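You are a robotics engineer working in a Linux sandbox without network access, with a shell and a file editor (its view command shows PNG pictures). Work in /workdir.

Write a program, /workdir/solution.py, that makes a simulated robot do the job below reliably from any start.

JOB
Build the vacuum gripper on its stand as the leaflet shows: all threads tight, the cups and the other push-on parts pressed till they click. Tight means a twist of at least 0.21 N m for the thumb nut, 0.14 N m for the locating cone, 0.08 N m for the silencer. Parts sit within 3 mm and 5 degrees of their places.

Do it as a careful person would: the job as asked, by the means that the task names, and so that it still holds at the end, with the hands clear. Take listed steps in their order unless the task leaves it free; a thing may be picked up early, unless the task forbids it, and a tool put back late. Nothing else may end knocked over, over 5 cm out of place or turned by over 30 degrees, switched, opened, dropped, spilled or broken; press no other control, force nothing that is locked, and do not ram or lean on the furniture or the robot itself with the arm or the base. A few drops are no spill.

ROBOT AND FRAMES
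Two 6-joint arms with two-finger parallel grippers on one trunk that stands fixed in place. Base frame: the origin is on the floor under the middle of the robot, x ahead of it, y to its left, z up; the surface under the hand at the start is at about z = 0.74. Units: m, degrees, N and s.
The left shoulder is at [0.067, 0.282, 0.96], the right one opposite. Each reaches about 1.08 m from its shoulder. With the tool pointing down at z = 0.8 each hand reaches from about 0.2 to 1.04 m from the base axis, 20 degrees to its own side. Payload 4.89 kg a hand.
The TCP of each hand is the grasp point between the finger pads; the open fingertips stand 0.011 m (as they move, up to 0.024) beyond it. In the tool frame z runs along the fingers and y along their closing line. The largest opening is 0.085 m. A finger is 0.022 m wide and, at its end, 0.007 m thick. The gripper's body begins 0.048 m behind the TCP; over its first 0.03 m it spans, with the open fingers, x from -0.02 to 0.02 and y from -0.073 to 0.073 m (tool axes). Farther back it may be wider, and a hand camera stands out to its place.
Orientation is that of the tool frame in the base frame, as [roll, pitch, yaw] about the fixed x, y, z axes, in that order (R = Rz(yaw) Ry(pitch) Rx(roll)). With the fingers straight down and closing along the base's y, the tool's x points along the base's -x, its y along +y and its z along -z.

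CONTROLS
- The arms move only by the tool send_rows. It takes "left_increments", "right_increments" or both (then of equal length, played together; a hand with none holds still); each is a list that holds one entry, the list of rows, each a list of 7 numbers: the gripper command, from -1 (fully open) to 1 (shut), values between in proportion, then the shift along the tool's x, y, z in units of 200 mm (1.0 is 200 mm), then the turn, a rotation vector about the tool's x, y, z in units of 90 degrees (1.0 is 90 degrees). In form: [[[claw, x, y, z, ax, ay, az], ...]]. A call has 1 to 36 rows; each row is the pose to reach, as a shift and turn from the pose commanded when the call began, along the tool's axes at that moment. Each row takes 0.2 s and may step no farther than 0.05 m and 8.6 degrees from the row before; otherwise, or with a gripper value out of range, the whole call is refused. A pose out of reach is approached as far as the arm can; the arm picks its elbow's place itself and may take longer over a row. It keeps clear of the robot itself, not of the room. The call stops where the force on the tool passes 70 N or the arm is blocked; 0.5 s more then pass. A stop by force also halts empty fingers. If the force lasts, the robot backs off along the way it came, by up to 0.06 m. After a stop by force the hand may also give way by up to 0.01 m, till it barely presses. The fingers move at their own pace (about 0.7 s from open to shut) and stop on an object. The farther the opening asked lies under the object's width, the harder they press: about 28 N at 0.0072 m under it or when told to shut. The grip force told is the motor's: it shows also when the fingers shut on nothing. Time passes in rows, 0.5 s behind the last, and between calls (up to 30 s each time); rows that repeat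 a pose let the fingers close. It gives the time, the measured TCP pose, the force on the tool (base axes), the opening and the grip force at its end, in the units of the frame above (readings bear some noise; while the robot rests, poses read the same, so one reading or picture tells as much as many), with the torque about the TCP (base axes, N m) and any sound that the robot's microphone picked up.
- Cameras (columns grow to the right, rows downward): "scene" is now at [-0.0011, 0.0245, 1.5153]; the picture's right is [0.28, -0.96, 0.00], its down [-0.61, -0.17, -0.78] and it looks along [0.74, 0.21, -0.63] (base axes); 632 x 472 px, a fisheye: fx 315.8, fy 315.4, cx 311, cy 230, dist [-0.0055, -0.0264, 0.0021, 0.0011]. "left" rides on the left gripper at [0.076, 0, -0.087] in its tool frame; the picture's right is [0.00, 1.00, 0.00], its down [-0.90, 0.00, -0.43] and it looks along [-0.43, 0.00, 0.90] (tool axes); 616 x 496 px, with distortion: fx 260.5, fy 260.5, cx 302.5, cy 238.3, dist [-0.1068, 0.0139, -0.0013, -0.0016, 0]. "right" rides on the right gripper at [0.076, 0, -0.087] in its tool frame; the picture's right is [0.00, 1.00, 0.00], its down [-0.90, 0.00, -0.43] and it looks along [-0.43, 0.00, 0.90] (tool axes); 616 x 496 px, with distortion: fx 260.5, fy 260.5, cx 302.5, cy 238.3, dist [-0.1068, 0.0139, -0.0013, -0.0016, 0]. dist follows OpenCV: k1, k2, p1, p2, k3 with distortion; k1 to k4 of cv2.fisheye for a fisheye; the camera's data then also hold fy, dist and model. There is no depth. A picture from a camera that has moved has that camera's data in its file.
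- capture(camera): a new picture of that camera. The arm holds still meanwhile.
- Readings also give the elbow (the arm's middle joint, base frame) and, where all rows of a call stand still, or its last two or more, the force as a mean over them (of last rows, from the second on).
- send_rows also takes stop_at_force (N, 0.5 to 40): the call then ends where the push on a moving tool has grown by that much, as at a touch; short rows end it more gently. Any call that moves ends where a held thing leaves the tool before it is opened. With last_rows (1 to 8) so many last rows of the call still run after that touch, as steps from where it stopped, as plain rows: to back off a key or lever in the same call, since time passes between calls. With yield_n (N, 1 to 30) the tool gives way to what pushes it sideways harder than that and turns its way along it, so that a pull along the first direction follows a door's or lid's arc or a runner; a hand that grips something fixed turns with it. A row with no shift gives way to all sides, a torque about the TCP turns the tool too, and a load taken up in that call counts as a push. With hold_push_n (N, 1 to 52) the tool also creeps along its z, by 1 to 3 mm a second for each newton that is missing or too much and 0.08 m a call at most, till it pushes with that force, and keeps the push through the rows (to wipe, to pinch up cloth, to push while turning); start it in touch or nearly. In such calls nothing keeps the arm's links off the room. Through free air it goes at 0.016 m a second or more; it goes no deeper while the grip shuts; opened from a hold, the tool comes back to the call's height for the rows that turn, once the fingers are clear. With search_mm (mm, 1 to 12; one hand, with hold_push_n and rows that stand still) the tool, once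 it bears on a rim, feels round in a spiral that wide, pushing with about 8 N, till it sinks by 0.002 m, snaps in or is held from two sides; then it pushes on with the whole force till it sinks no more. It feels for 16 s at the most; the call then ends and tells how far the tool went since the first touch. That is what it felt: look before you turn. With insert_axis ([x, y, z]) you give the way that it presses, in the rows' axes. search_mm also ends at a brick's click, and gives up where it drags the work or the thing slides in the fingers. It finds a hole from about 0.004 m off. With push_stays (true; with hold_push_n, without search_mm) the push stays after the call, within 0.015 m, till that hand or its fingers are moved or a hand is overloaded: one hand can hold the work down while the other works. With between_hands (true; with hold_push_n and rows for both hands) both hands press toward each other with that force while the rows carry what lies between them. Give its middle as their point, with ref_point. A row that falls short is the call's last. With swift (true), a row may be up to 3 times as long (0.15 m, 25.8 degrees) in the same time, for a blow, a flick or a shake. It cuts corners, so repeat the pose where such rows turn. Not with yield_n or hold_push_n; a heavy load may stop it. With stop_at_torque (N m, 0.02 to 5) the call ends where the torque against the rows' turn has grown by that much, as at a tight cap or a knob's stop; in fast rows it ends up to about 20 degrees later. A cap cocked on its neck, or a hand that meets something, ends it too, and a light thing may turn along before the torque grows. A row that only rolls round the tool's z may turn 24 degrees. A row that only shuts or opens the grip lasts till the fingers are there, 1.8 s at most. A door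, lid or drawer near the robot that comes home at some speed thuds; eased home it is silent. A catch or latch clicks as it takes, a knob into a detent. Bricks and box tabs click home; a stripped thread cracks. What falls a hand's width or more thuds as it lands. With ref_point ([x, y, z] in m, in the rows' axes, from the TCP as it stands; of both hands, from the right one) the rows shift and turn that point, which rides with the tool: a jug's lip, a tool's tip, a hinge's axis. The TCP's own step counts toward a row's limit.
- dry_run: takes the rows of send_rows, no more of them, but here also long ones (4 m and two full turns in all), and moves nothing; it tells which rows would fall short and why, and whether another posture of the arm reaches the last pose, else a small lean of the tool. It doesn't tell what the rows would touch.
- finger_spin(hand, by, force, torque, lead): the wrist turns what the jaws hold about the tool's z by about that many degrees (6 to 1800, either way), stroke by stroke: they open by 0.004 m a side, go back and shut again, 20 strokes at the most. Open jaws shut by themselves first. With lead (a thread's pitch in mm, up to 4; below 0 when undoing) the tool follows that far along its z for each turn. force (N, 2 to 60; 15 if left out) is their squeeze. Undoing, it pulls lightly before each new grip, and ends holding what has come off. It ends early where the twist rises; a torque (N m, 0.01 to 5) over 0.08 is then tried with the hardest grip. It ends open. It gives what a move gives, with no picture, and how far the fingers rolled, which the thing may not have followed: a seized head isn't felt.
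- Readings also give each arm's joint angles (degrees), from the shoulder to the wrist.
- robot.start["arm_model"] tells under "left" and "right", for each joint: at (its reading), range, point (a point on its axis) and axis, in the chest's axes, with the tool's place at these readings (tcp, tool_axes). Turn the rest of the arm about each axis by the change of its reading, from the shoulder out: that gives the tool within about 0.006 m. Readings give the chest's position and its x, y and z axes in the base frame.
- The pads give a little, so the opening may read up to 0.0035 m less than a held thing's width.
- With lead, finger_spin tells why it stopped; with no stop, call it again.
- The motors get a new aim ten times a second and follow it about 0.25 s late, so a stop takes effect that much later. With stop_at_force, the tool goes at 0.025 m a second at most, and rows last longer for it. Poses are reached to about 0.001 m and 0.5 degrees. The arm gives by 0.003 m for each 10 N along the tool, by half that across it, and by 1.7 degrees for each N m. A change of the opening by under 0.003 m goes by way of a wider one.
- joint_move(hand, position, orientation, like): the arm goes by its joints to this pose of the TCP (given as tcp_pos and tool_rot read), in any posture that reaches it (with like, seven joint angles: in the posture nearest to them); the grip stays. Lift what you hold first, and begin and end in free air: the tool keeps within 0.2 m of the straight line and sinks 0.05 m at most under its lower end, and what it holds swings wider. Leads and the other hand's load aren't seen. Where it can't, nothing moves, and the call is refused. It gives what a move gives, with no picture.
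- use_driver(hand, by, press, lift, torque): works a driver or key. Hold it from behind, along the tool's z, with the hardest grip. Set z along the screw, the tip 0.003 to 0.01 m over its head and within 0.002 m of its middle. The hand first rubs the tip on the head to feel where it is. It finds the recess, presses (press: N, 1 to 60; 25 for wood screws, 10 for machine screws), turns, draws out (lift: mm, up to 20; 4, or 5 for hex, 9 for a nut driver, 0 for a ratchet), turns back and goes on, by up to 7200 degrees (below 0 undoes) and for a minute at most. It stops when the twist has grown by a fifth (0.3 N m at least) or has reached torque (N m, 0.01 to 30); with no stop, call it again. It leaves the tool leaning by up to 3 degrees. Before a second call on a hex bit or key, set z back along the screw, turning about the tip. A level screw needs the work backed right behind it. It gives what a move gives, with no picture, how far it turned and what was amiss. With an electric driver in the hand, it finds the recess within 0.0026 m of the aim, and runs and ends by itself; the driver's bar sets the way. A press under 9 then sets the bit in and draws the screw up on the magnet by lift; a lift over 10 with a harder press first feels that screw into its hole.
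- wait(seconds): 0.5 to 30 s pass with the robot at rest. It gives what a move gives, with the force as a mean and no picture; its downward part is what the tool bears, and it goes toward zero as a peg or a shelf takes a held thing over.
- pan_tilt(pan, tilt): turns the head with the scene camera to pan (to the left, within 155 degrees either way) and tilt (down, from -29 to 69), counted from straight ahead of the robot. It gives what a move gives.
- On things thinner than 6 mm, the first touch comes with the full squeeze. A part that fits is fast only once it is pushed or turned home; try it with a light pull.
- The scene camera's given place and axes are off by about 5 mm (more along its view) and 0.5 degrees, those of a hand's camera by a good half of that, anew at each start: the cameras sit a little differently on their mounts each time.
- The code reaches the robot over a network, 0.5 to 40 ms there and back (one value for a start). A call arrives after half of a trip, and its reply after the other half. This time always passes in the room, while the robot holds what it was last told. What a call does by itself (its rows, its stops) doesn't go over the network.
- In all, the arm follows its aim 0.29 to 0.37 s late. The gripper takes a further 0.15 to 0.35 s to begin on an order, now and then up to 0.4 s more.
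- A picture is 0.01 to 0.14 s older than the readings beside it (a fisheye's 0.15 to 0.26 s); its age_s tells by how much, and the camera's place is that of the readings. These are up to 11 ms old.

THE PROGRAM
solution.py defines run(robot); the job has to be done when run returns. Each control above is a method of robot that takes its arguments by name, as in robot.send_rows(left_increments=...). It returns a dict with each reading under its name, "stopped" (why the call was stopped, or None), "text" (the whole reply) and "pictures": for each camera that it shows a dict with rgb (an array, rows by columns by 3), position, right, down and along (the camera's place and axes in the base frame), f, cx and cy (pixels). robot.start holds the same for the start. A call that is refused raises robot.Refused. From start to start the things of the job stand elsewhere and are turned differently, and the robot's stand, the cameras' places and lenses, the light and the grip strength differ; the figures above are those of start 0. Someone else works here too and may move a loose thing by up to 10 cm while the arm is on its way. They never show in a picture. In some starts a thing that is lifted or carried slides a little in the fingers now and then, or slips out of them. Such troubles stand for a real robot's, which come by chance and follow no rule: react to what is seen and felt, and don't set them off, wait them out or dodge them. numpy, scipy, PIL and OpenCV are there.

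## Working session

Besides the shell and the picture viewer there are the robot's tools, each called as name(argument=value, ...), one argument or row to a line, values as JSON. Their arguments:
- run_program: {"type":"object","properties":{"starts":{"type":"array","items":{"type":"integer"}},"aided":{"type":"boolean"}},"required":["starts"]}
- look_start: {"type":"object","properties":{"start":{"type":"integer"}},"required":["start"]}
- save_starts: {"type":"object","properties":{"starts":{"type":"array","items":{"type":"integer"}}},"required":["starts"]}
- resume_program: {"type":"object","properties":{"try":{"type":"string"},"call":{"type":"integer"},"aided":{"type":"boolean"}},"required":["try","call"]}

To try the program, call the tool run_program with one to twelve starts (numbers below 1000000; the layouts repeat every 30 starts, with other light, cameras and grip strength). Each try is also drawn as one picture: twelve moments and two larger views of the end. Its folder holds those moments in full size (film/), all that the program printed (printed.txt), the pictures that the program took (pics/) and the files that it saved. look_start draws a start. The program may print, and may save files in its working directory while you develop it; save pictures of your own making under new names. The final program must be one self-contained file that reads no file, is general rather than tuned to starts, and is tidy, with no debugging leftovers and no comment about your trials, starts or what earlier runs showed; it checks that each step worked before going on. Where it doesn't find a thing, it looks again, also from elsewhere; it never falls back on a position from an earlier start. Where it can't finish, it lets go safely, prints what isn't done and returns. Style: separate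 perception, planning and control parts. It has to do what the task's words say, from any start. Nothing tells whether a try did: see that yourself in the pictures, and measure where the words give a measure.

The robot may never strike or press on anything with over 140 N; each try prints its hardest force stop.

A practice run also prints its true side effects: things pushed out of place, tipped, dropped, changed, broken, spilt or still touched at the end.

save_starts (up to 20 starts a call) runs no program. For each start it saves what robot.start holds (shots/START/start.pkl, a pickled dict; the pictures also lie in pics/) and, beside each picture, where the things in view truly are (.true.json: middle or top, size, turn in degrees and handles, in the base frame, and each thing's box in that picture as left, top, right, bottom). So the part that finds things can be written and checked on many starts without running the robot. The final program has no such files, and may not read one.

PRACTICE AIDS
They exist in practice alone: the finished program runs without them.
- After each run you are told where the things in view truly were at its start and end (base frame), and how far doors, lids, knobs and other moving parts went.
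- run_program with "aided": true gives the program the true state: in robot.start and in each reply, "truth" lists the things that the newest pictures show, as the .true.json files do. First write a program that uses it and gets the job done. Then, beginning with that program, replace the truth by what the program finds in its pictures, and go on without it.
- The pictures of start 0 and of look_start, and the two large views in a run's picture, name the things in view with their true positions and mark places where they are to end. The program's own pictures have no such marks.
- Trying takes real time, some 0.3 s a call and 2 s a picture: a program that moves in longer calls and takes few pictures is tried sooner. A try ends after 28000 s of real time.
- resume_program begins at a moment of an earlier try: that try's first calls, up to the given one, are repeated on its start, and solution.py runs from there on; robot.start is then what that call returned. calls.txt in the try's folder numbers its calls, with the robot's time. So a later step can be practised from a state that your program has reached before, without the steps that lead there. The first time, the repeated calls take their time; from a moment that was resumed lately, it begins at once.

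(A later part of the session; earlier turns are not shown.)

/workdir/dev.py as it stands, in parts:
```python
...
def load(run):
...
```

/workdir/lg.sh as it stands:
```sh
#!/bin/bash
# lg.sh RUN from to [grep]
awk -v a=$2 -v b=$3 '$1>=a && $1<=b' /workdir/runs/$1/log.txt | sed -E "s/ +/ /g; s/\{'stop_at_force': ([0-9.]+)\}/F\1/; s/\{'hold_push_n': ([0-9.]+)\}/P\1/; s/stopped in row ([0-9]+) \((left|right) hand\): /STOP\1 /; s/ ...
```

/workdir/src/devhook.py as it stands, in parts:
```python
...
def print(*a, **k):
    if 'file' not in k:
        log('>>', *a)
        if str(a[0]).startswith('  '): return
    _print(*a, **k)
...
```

```bash
cd /workdir && ls v | head -40; ls runs; ls runs/020_start67 runs/020_start65; cat runs/020_start67/printed.txt runs/020_start65/printed.txt; cat src/exp_pop.py src/exp_pop2.py
```

```text
a.png
b.png
bird0.png
bird1.png
c.png
leaf0.png
leaf1.png
leaf2.png
003_start1
004_start0
005_start26
006_start0
007_start0
008_start0
009_start0
010_start0
011_start0
012_start0
013_start0
013_start1
014_start0
015_start0
016_start0
016_start1
016_start2
016_start3
017_start0
017_start1
017_start10
017_start11
017_start2
017_start3
017_start4
017_start5
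017_start6
017_start7
017_start8
017_start9
018_start1
019_start32
019_start33
019_start35
019_start37
019_start40
019_start43
019_start46
019_start49
019_start52
019_start57
020_start60
020_start62
020_start65
020_start67
021_start60
021_start61
021_start62
021_start63
022_start63
023_start60
023_start63
024_start60
024_start62
runs/020_start65:
calls.txt
film
film.png
log.txt
looks.pkl
pics
printed.txt
solution.py
start.pkl
states.pkl

runs/020_start67:
calls.txt
film
film.png
log.txt
looks.pkl
pics
printed.txt
solution.py
start.pkl
states.pkl
Taking stock again, because the spring has left the fingers.
Taking stock again, because the beam has left the fingers.
Taking stock again, because the beam has left the fingers.
Stopping, because no way was found to fit the beam.
Not done: beam, left cross arm, right cross arm, left thumb nut, right thumb nut, ejector, silencer, filter, plug, sensor, left cone, right cone, spring 1 on the left cross arm, spring 2 on the left cross arm, spring 1 on the right cross arm, spring 2 on the right cross arm, cup 1 on the left cross arm, cup 2 on the left cross arm, cup 1 on the right cross arm, cup 2 on the right cross arm.
Taking stock again, because the cross arm has left the fingers.
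Stopping, because no way was found to fit the right cross arm.
Not done: right cross arm, left thumb nut, right thumb nut, ejector, silencer, filter, plug, sensor, left cone, right cone, spring 1 on the left cross arm, spring 2 on the left cross arm, spring 1 on the right cross arm, spring 2 on the right cross arm, cup 1 on the left cross arm, cup 2 on the left cross arm, cup 1 on the right cross arm, cup 2 on the right cross arm.

SHORT = [s for s in STEPS if s.kind in (BEAM, EJECTOR, SILENCER)]
Job.to_do = property(lambda self: [s for s in SHORT if s not in self.done])
Planner.in_the_way = (lambda f: lambda self: [p for p in f(self) if Relief([Thing(BEAM, self.scene.seat(STEPS[0]))]).overlap(p.hull * (1, 1, 0) + (TABLE + 0.002) * UP, 0.008) > 0])(Planner.in_the_way)
def regrip(job, step):
    move = job.planner.move_in_place(step); hand = job.hands[move.grip.side]
    hand.heard.clear(); job.take(hand, move); return hand
def leave(job, hand, step):
    part = job.scene.built[step]
    hand.open_to(part.kind.width + FINGER_ROOM); job.rise_over(hand, part)
    part.pose = shifted(part.pose, (job.scene.seat(step) - part.pose)[:3, 3] * (1, 1, step.kind is EJECTOR))
def repress(job):
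    hand = regrip(job, SHORT[1])
    for f in (5, 10, 16, 22):
        if 'snap' in hand.heard: log('RESNAP', f); break
        hand.press(f)
    else: log('NO RESNAP')
    leave(job, hand, SHORT[1]); job.scene.built[SHORT[1]].pose = job.scene.seat(SHORT[1])

def foot_moment(job, hand, n=2):
    out = []
    for _ in range(n):
        r = hand._call(hand.robot.wait, hand.aim, seconds=0.5)
        F, m = np.array(r[hand.side + '_ft_force']), np.array(r[hand.side + '_moment'])
        out.append([*F, *(m + np.cross(hand.tool[:3, 3] - job.scene.seat(SHORT[1])[:3, 3], F))[:2], m[2]])
    return np.round(np.mean(out, 0), 2)
def stroke(job, hand, v, by, tighten=False):
    opts = {2: dict(hold_push_n=10), 3: dict(yield_n=1)}.get(v, {})
    hand.claw = claw_for(0.0207 - 0.0072 * 15 / 28)
    hand._rows([hand.aim] * (8 if v == 3 else 5), **(opts if v == 3 else {}))
    if v == 3: hand.aim = hand.tool
    if v == 2: hand.press(10)
    a = foot_moment(job, hand); phase = 'close' if 'pop' in hand.heard else ''
    if v == 4:
        for _ in range(3):
            if np.hypot(*a[:2]) > 1.2: hand._rows([shifted(hand.aim, a[:3] * (1, 1, 0) * 0.0002)]); a = foot_moment(job, hand)
    if tighten: hand._rows(line(hand.aim, hand.aim @ frame(turn=(0, 0, by)), 1, 2.5), stop_at_torque=0.1, **(opts if v == 2 else {}))
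    else: hand._rows(line(hand.aim, hand.aim @ frame(turn=(0, 0, by)), 1, 15), **opts)
    stopped = hand.stopped
    if v == 3: hand.aim = hand.tool
    b = foot_moment(job, hand, 4 if tighten else 2); phase = phase or ('roll' if 'pop' in hand.heard else '')
    hand.open_to(0.029); phase = phase or ('open' if 'pop' in hand.heard else '')
    log('STROKE v', v, by, phase and 'POP ' + phase or 'ok', a, b, 'stop' if stopped else '', round(hand.arm.roll(hand.tool)))
    return phase, stopped
def hover(job, hand, step, v):
    seat = job.scene.seat(step); yaw = hand.arm.azimuth(hand.aim)
    tool = tool_pose(seat[:3, 3] + ((0.01 if v in (0, 2) else 0.022) + fingertip(0.0207)) * UP, yaw)
    if hand.aim[2, 3] > tool[2, 3] + 0.015: hand.follow(hand.arm.between(hand.aim, raised(tool, 0.04)))
    hand.follow(hand.arm.between(hand.aim, tool)); hand.settle(tool, [(0, 0, 0)]); hand.heard.clear()
_fasten = Job.fasten
def fasten(self, hand, step):
    if step.kind is not SILENCER: return _fasten(self, hand, step)
    DEV['moments'] = True
    log('HEARD', hand.heard); hand.press(3); hand.roll(25, 10, hold_push_n=3); hand.open_to(0.029); log('HEARD', hand.heard)
    def mend():
        if 'pop' in hand.heard: leave(self, hand, step); repress(self); hand.open_to(0.029)
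    for attempt in range(4):
        mend(); hover(self, hand, step, 0)
        r = hand._call(hand.robot.finger_spin, hand=hand.side, by=1800, lead=1.0, torque=0.05, force=10); hand.claw = claw_for(hand.gap)
        if 'pop' not in hand.heard: break
    for attempt in range(15):
        v = attempt % 5
        for by, tighten in ((-130, False), (110, False), (60, True)):
            mend(); hover(self, hand, step, v)
            stroke(self, hand, v, by, tighten)
    mend(); leave(self, hand, step)
Job.fasten = fasten

def run(robot):
    DEV['moments'] = True
    job = restored(Spy(robot), '021_start63', 199); hand = job.hands['right']; step = DEV['step'] = next(s for s in STEPS if s.kind is SILENCER); part = hand.part
    log('truth', [(t['name'], t['centre']) for t in robot.start.get('truth', []) if t['name'] in ('gripper beam', 'vacuum ejector', 'silencer')])
    job.look(hand); log('truth', [(t['name'], t['centre']) for t in DEV['truth'] if t['name'] in ('gripper beam', 'vacuum ejector', 'silencer')])
    hand.feel(raised(hand.aim, -0.002), 0.001); hand.press(3); hand.press(3); hand.press(3)
    job.scene.loose.remove(part); job.scene.built[step] = part
    for i in range(20):
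        hand.roll(15, 15, hold_push_n=4)
        if 'pop' in hand.heard: break
    log('HEARD', hand.heard, i * 15)
```

View /workdir/start0/pics/000_scene.png

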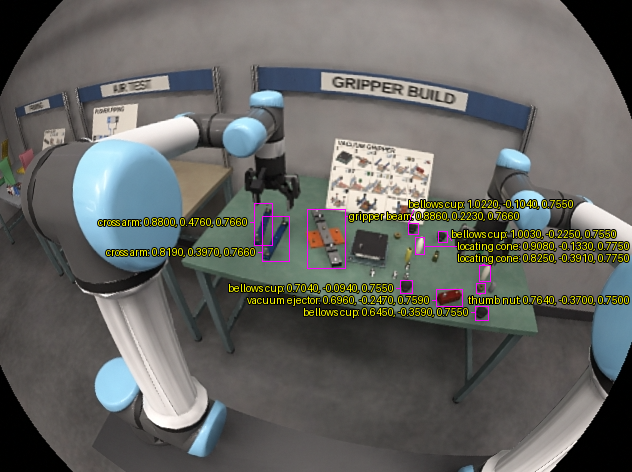

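View /workdir/v/leaf1.png

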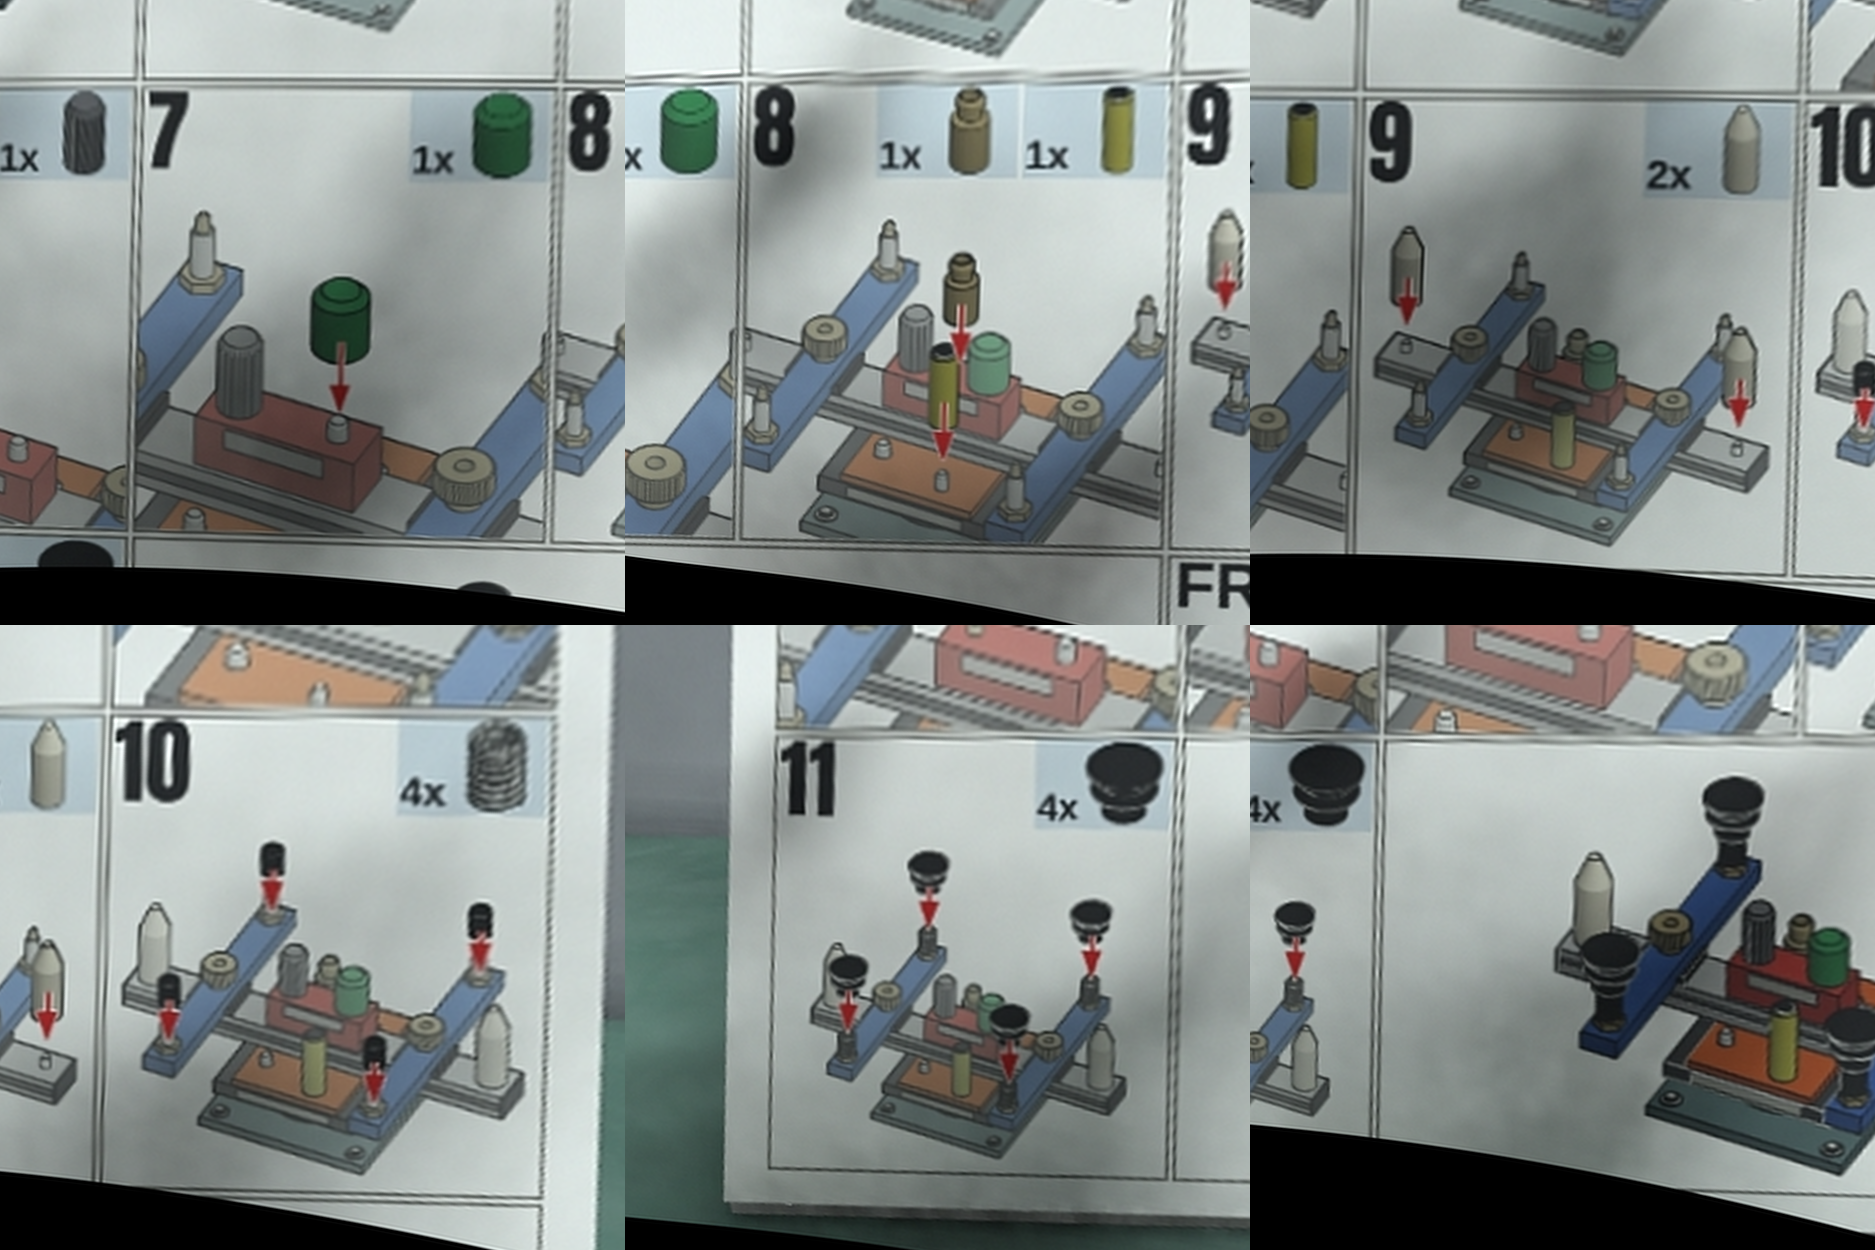

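```bash
cd /workdir && ./lg.sh 020_start67 0 400 'take|>>|STEP|surveyed|left the|heard|load' | head -60; echo; ./lg.sh 020_start65 0 400 'take|>>|STEP|surveyed|left the|heard|load' | head -40
```

```text
 65 92.8 surveyed; lacking [] stand [854.9 150. ] -89.9 []
 65 92.8 STEP beam cpu 27
 65 92.8 take ejector [840. -53. 740.] tilt 0 'right' -5 True False) cost 5.2 to [ 720. -180. 740.]
 76 143.6 load moved [-0.1 0.2 0.7] [ 0.1 0. -0.1] tb [-0.1 -0.2] foot -1 yaw 90.0/90.3 tilt 0 | host 
 82 153.0 STEP beam cpu 50
 82 153.0 take spring [811. 12. 740.] tilt 0 'left' 0 False False) cost 4.9 to [700. 120. 740.]
 92 194.5 load moved [ 0.3 -0.1 -0.2] [ 0. -0.6 -0. ] tb [ 0.5 -0.2] foot 1 yaw 11.0/-12.1 tilt 0 | host 
 98 204.4 STEP beam cpu 74
 98 204.4 take spring [754. 70. 740.] tilt 0 'left' 0 False False) cost 5.0 to [960. 480. 740.]
 105 240.1 . l 20 [896.9 352.7 851. ] f [0.4 -0.8 1.5] mz 0.05 g 0.0  STOP17 the held thing left the tool
 105 240.1 >> Taking stock again because the spring has left the fingers.
 143 285.5 surveyed; lacking [] stand [854.8 149.8] -89.8 []
 143 285.5 STEP beam cpu 107
 143 285.5 take spring [854. 249. 740.] tilt 0 'left' 0 False False) cost 4.9 to [960. 480. 740.]
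 154 333.2 load moved [-0. 0.1 0.5] [-0. -0.1 0. ] tb [0.3 0.2] foot -0 yaw 100.0/11.6 tilt 0 | host 
 160 342.6 STEP beam cpu 130
 160 342.6 take beam [839. 374. 740.] tilt 0 'left' 0 False False) cost 0.1 to beam
 167 372.6 . l 20 d[ -8.5 103.6 33.8] f [-0.1 -0.5 0.1] mz 0.01 g 0.0  STOP13 the held thing left the tool
 167 372.6 >> Taking stock again because the beam has left the fingers.
 205 418.6 surveyed; lacking [] stand [854.9 149.7] -89.9 []
 205 418.6 STEP beam cpu 153
 205 418.6 take beam [841. 325. 740.] tilt 0 'left' 0 False False) cost 0.1 to beam
 213 454.9 . l 17 d[ 1.3 0.4 32.8] f [-0.4 -0.7 -0.3] mz 0.03 g 0.0  STOP17 the held thing left the tool
 213 454.9 >> Taking stock again because the beam has left the fingers.
 327 617.5 surveyed; lacking ['beam'] stand [854.4 150. ] -89.9 []
 327 617.5 STEP beam cpu 191
 327 617.5 >> Stopping because no way was found to fit the beam.
 329 650.6 >> Not done: beam left cross arm right cross arm left thumb nut right thumb nut ejector silencer filter plug sensor left cone right cone spring 1 on the left cross arm spring 2 on

 65 94.2 surveyed; lacking [] stand [854.8 99.9] -89.9 []
 65 94.2 STEP beam cpu 30
 65 94.2 take cup [834. -22. 740.] tilt 0 'left' 0 False False) cost 4.8 to [700. 100. 740.]
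 74 138.4 load moved [-0.1 0. 0.2] [-0. 0.3 0. ] tb [ 0.5 -0.3] foot -1 yaw 137.0/-6.0 tilt 0 | host 
 80 147.9 STEP beam cpu 53
 80 147.9 take beam [889. 329. 740.] tilt 0 'left' 0 False False) cost 0.1 to beam
 89 183.5 load moved [-0. 0.1 -6.7] [ 0.1 0.1 -0. ] tb [-0.5 0.1] foot -1 yaw -90.0/-89.6 tilt 0 | host 
 97 196.0 >> inspect beam ev 0.46 match 0.57 [-0. -0.1 0.6] [-0.1 -0.1 -0. ]
 97 196.0 STEP left cross arm cpu 75
 97 196.0 take cross arm [849. 464. 740.] tilt 0 'left' 0 False False) cost 0.3 to left cross arm
 107 213.5 load moved [ 0.3 0.2 -0.1] [-0.3 -0.3 0. ] tb [ 0.4 -0.4] foot 0 yaw -90.0/-0.3 tilt 0 | host tb [-0.1 0.7] foot 1 yaw -90.0/-89.8 tilt 0
 119 228.9 >> inspect left cross arm ev 0.59 match 0.57 [0.4 0.4 0.3] [ 0.4 -0.2 0.1]
 119 228.9 STEP right cross arm cpu 77
 119 228.9 take cross arm [914. 586. 740.] tilt 0 'left' 5 False False) cost 0.4 to right cross arm
 126 245.8 . l 20 d[ 16.1 175.9 66.6] f [-0.8 -0.9 0.0] mz 0.0 g 0.2  STOP20 the held thing left the tool
 126 245.8 >> Taking stock again because the cross arm has left the fingers.
 240 412.1 surveyed; lacking ['cross arm'] stand [854.4 100.2] -90.0 []
 240 412.1 STEP right cross arm cpu 111
 240 412.1 >> Stopping because no way was found to fit the right cross arm.
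 242 438.9 >> Not done: right cross arm left thumb nut right thumb nut ejector silencer filter plug sensor left cone right cone spring 1 on the left cross arm spring 2 on the left cross arm 
```

```bash
cd /workdir && python -V; grep -h -B1 "left the tool" runs/02*/log.txt | sed -E 's/ +/ /g' | cut -c1-170 | head -40; echo; grep -h "inspect .* ev" runs/020_start6[02]/log.txt | sed -E 's/ +/ /g' | cut -d' ' -f5- | cut -c1-110
```

```text
Python 3.13.15
 125 240.7 mate
 126 245.8 . l 20 [870.3 187.7 907.9] d[ 16.1 175.9 66.6] f [-0.8, -0.9, 0.0] mz 0.0 g 0.2 left joints allow a turn about the tool's z of: [180.0, -160.0] stopped in row 
--
 104 236.1 lower
 105 240.1 . l 20 [896.9 352.7 851. ] f [0.4, -0.8, 1.5] mz 0.05 g 0.0 left joints allow a turn about the tool's z of: [170.0, -170.0] stopped in row 17 (left hand): the 
--
 166 369.5 mate
 167 372.6 . l 20 [846.8 253. 852.5] d[ -8.5 103.6 33.8] f [-0.1, -0.5, 0.1] mz 0.01 g 0.0 left joints allow a turn about the tool's z of: [130.0, -210.0] stopped in row 
--
 212 450.3 mate
 213 454.9 . l 17 [856.2 150. 848.3] d[ 1.3 0.4 32.8] f [-0.4, -0.7, -0.3] mz 0.03 g 0.0 left joints allow a turn about the tool's z of: [90.0, -250.0] stopped in row 17 
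--
 272 484.6 let_go
 273 485.4 . r 5 [681.3 -80.5 851.9] f [1.0, 0.1, 0.4] mz 0.0 g 0.4 stopped in row 2 (right hand): the held thing left the tool; the commanded pose is now the measured on
 273 485.4 >> Taking stock again, because the right hand was stopped: stopped in row 2 (right hand): the held thing left the tool; the commanded pose is now the measured 

inspect beam ev 0.48 match 0.56 [-0.2 -0.1 0.5] [-0.2 0. 0. ]
inspect left cross arm ev 0.56 match 0.66 [ 0.1 0.2 -0.1] [ 0.4 -0.5 0. ]
inspect right cross arm ev 0.60 match 0.37 [-0.5 0.5 0.1] [ 0.3 0.1 -0.4]
inspect left thumb nut ev 0.28 match 0.36 [ 0.1 -0.1 1. ] [-0.2 0.5 0. ]
inspect right thumb nut ev 0.30 match 0.36 [ 0.1 -0. 1.1] [ 0.3 0.7 -0. ]
inspect ejector ev 0.62 match 0.45 [ 0.5 -0.1 1.4] [ 0. -0.1 0.1]
inspect silencer ev 0.06 match 0.59 [ 0. -0.3 2.6] [-0.1 0.7 -0. ]
inspect filter ev 0.44 match 0.58 [-0.2 -0.2 1.5] [ 0. -1.1 0. ]
inspect plug ev 0.09 match 0.46 [ 0. -0.1 1.4] [-0.6 -0.1 -0. ]
inspect sensor ev 0.37 match 0.71 [-0.2 0.1 1.4] [-0. -0. -0.]
inspect left cone ev 0.46 match 0.51 [-0.3 -0.2 0.4] [ 0.2 -0. 0. ]
inspect right cone ev 0.45 match 0.76 [-0. 0.2 0.5] [0.3 0.2 0. ]
inspect spring 1 on the left cross arm ev -0.04 match 0.43 [-0.2 0.1 1.8] [ 0. -0.9 0. ]
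inspect spring 2 on the left cross arm ev -0.17 match 0.36 [-0.1 0.3 -1.9] [ 0.2 -0. -0. ]
inspect spring 1 on the right cross arm ev -0.16 match 0.40 [ 0. -0.1 0.2] [-0.6 -0.6 -0. ]
inspect spring 2 on the right cross arm ev 0.00 match 0.35 [-0.1 0.1 0.7] [-0.4 -1. -0. ]
inspect cup 1 on the left cross arm ev 0.38 match 0.61 [-0.3 -0.1 1.3] [-0.1 -0.1 -0. ]
inspect cup 2 on the left cross arm ev 0.00 match 0.46 [-0.1 0. 0.6] [ 0. 0.1 -0. ]
inspect cup 1 on the right cross arm ev 0.15 match 0.52 [-0.3 0. 0.8] [-0.1 0.2 -0. ]
inspect cup 2 on the right cross arm ev 0.28 match 0.43 [-0.4 0.1 1.4] [-0.1 -1. -0. ]
inspect beam ev 0.44 match 0.57 [-0.2 -0.1 0.5] [-0.1 0. 0. ]
inspect left cross arm ev 0.61 match 0.57 [-0.3 -0.2 0.6] [ 0.1 -0. 0.1]
inspect right cross arm ev 0.63 match 0.59 [-0. -0.2 1.2] [-0.1 0.2 -0.1]
inspect left thumb nut ev 0.29 match 0.34 [ 0. -0. 1.] [-0.3 0.5 0. ]
inspect right thumb nut ev 0.33 match 0.35 [0. 0. 1.3] [-0.3 0.9 -0. ]
inspect ejector ev 0.50 match 0.39 [-0.4 0. 1.2] [0.5 0. 0.2]
inspect silencer ev -0.05 match 0.39 [0. 0.1 2.4] [-0.5 -0. 0. ]
inspect filter ev 0.42 match 0.54 [-0.1 0.2 3.1] [-0.4 -0.4 -0. ]
inspect plug ev 0.14 match 0.38 [ 0. -0.1 0. ] [-0.3 0.1 -0. ]
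inspect sensor ev 0.31 match 0.69 [-0. -0.1 1.4] [ 0. -0.4 -0. ]
inspect left cone ev 0.44 match 0.70 [-0.2 -0.3 0.3] [-0.1 0.2 -0. ]
inspect right cone ev 0.42 match 0.61 [0.1 0.4 0.9] [ 0.3 0.1 -0. ]
inspect spring 1 on the left cross arm ev -0.16 match 0.35 [-0.2 -0.1 -0.3] [-1.1 -0. -0. ]
inspect spring 2 on the left cross arm ev 0.02 match 0.50 [0.1 0. 0. ] [ 0.3 0.1 -0. ]
inspect spring 1 on the right cross arm ev 0.04 match 0.27 [-0.1 -0.4 0.1] [ 0.2 -0.3 0. ]
inspect spring 2 on the right cross arm ev -0.08 match 0.23 [-0.1 0.3 1.8] [-0.9 -0.5 0. ]
inspect cup 1 on the left cross arm ev 0.08 match 0.53 [-0.1 0.2 1.2] [-0.3 -0.1 -0. ]
inspect cup 2 on the left cross arm ev 0.58 match 0.48 [ 0.1 -0. 0.7] [-0.1 -0.8 0. ]
inspect cup 1 on the right cross arm ev 0.14 match 0.40 [ 0. -0.1 0.3] [-0.4 0.1 -0. ]
inspect cup 2 on the right cross arm ev 0.34 match 0.60 [ 0.1 -0. 0.2] [ 0. -0.2 -0. ]
```

```bash
cd /workdir && grep -h STROKE runs/024_start60/log.txt | sed -E 's/ +/ /g' | cut -c1-150 | head -12; grep -n "finger_spin" runs/024_start6[02]/log.txt runs/020_start60/log.txt | sed -E 's/ +/ /g' | cut -c1-330; python - <<'E'
import pickle
s=pickle.load(open('/workdir/runs/024_start60/start.pkl','rb'))
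print([k for k in s])
E
```

```text
 229 495.2 STROKE v 0 -130 ok [ 0.05 0.35 -0.2 -0.02 0.01 0.02] [ 0.75 3.15 1.7 -0.11 0. -0.01] 130
 242 515.3 STROKE v 0 110 ok [-0.9 2.45 -0.1 -0.15 -0.05 -0. ] [-0.6 -0.7 -2.7 -0. -0.07 -0.04] -110
 257 536.8 STROKE v 0 60 ok [-1.7 3.65 0.35 -0.17 -0.14 -0.03] [ 0.1 -0.08 0.15 0.01 0.01 0.01] stop -21
 267 549.9 STROKE v 1 -130 ok [-0.3 0.65 1.15 -0.01 -0.01 -0.01] [ 0.45 -0.1 2.4 0.07 0.03 -0.03] 130
 276 564.4 STROKE v 1 110 ok [-1.05 2.8 -0.15 -0.18 -0.03 -0.02] [-0.1 0.95 2.45 -0.01 -0.01 -0.02] -110
 291 585.5 STROKE v 1 60 ok [ 2.4 1.7 0.6 -0.12 0.13 -0.03] [-0.05 0.3 -0.05 -0.02 -0.01 -0.04] stop -21
 301 601.1 STROKE v 2 -130 ok [-3.25 0.6 10.85 0.29 -0.14 0.04] [-0.5 0.9 9.55 0.24 -0. 0.02] 130
 315 621.3 STROKE v 2 110 ok [-1.25 1. 10.15 0.23 -0.04 -0.02] [-1.9 1.55 10.6 0.2 -0.03 -0.06] -110
 328 642.3 STROKE v 2 60 ok [-0.8 0.2 9.35 0.22 -0.06 -0.04] [ 0.42 0.53 -0.1 -0.03 0.04 0.01] stop -25
 339 657.2 STROKE v 3 -130 ok [ 0.25 0.5 0.15 -0.03 0.02 0.01] [-0.1 -0.1 2.6 0.08 -0.02 0.01] 130
 348 672.8 STROKE v 3 110 ok [ 0.2 0.75 0.1 -0.05 0.01 -0.02] [-1.85 0.25 -0.25 -0.05 -0.13 -0.01] -110
 359 690.9 STROKE v 3 60 ok [-0.45 0.1 0. -0.03 -0.02 -0.02] [-0.05 -0.05 -0.08 -0. -0.02 -0.04] stop -20
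runs/024_start60/log.txt:167: 216 478.1 . l finger_spin {'by': 1800, 'lead': 1.0, 'torque': 0.05, 'force': 10} [855.3 75.6 872.1] f [0.9, 0.1, 1.2] m [-0.01, 0.0, 0.0] g 31.5 N 0.0 fingers rolled: 994.0 strokes: 8 stopped: the twist at the wrist rose to the torque asked for
runs/024_start62/log.txt:103: 131 312.1 . r finger_spin {'by': 1800, 'lead': 1.0, 'torque': 0.05, 'force': 10} [855.4 -24.6 870.4] f [0.4, -0.1, -0.7] m [-0.02, 0.03, 0.0] g 31.6 N 0.1 fingers rolled: 994.0 strokes: 8 stopped: the twist at the wrist rose to the torque asked for
runs/020_start60/log.txt:208: 256 561.2 . l finger_spin {'by': 1080, 'lead': 1.25, 'torque': 0.294} [855.1 138.9 855.3] f [-1.0, -0.3, -0.3] mz 0.02 g 41.4 fingers rolled: 1080.0 strokes: 7
runs/020_start60/log.txt:209: 257 631.4 . l finger_spin {'by': 1080, 'lead': 1.25, 'torque': 0.294} [855. 138.3 852.9] f [0.7, 0.7, -0.5] mz -0.03 g 41.4 fingers rolled: 802.0 strokes: 7 stopped: the twist at the wrist rose to the torque asked for
runs/020_start60/log.txt:238: 283 742.3 . r finger_spin {'by': 1080, 'lead': 1.25, 'torque': 0.294} [854. -39. 854.4] f [-0.2, 0.1, 0.0] mz -0.01 g 41.6 fingers rolled: 1080.0 strokes: 7
runs/020_start60/log.txt:239: 284 813.9 . r finger_spin {'by': 1080, 'lead': 1.25, 'torque': 0.294} [854.8 -37.8 851.5] f [-0.2, 0.3, -0.3] mz 0.03 g 41.6 fingers rolled: 815.0 strokes: 7 stopped: the twist at the wrist rose to the torque asked for
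runs/020_start60/log.txt:327: 367 1007.0 . l finger_spin {'by': 1080, 'lead': 1.0, 'torque': 0.11199999999999999} [855.1 75.5 872.4] f [0.2, 0.4, 0.3] mz 0.01 g 31.9 fingers rolled: 757.0 strokes: 7 stopped: the twist at the wrist rose to the torque asked for
runs/020_start60/log.txt:468: 498 1293.1 . l finger_spin {'by': 1080, 'lead': 1.25, 'torque': 0.196} [855.5 194.2 852.2] f [0.3, 0.1, -0.2] mz -0.02 g 35.8 fingers rolled: 771.0 strokes: 7 stopped: the twist at the wrist rose to the torque asked for
runs/020_start60/log.txt:497: 524 1396.7 . r finger_spin {'by': 1080, 'lead': 1.25, 'torque': 0.196} [853.6 -94. 858.5] f [0.1, -0.4, 0.4] mz 0.05 g 35.7 fingers rolled: 776.0 strokes: 7 stopped: the twist at the wrist rose to the torque asked for
['stopped', 'text', 'time_s', 'left_tcp_pos', 'left_tool_rot', 'left_ft_force', 'left_moment', 'left_finger_gap', 'left_gripper_force', 'left_joint angles', 'left_elbow', 'right_tcp_pos', 'right_tool_rot', 'right_ft_force', 'right_moment', 'right_finger_gap', 'right_gripper_force', 'right_joint angles', 'right_elbow', 'chest position', 'chest axes', 'head pan, tilt', 'pictures', 'arm_model']
```

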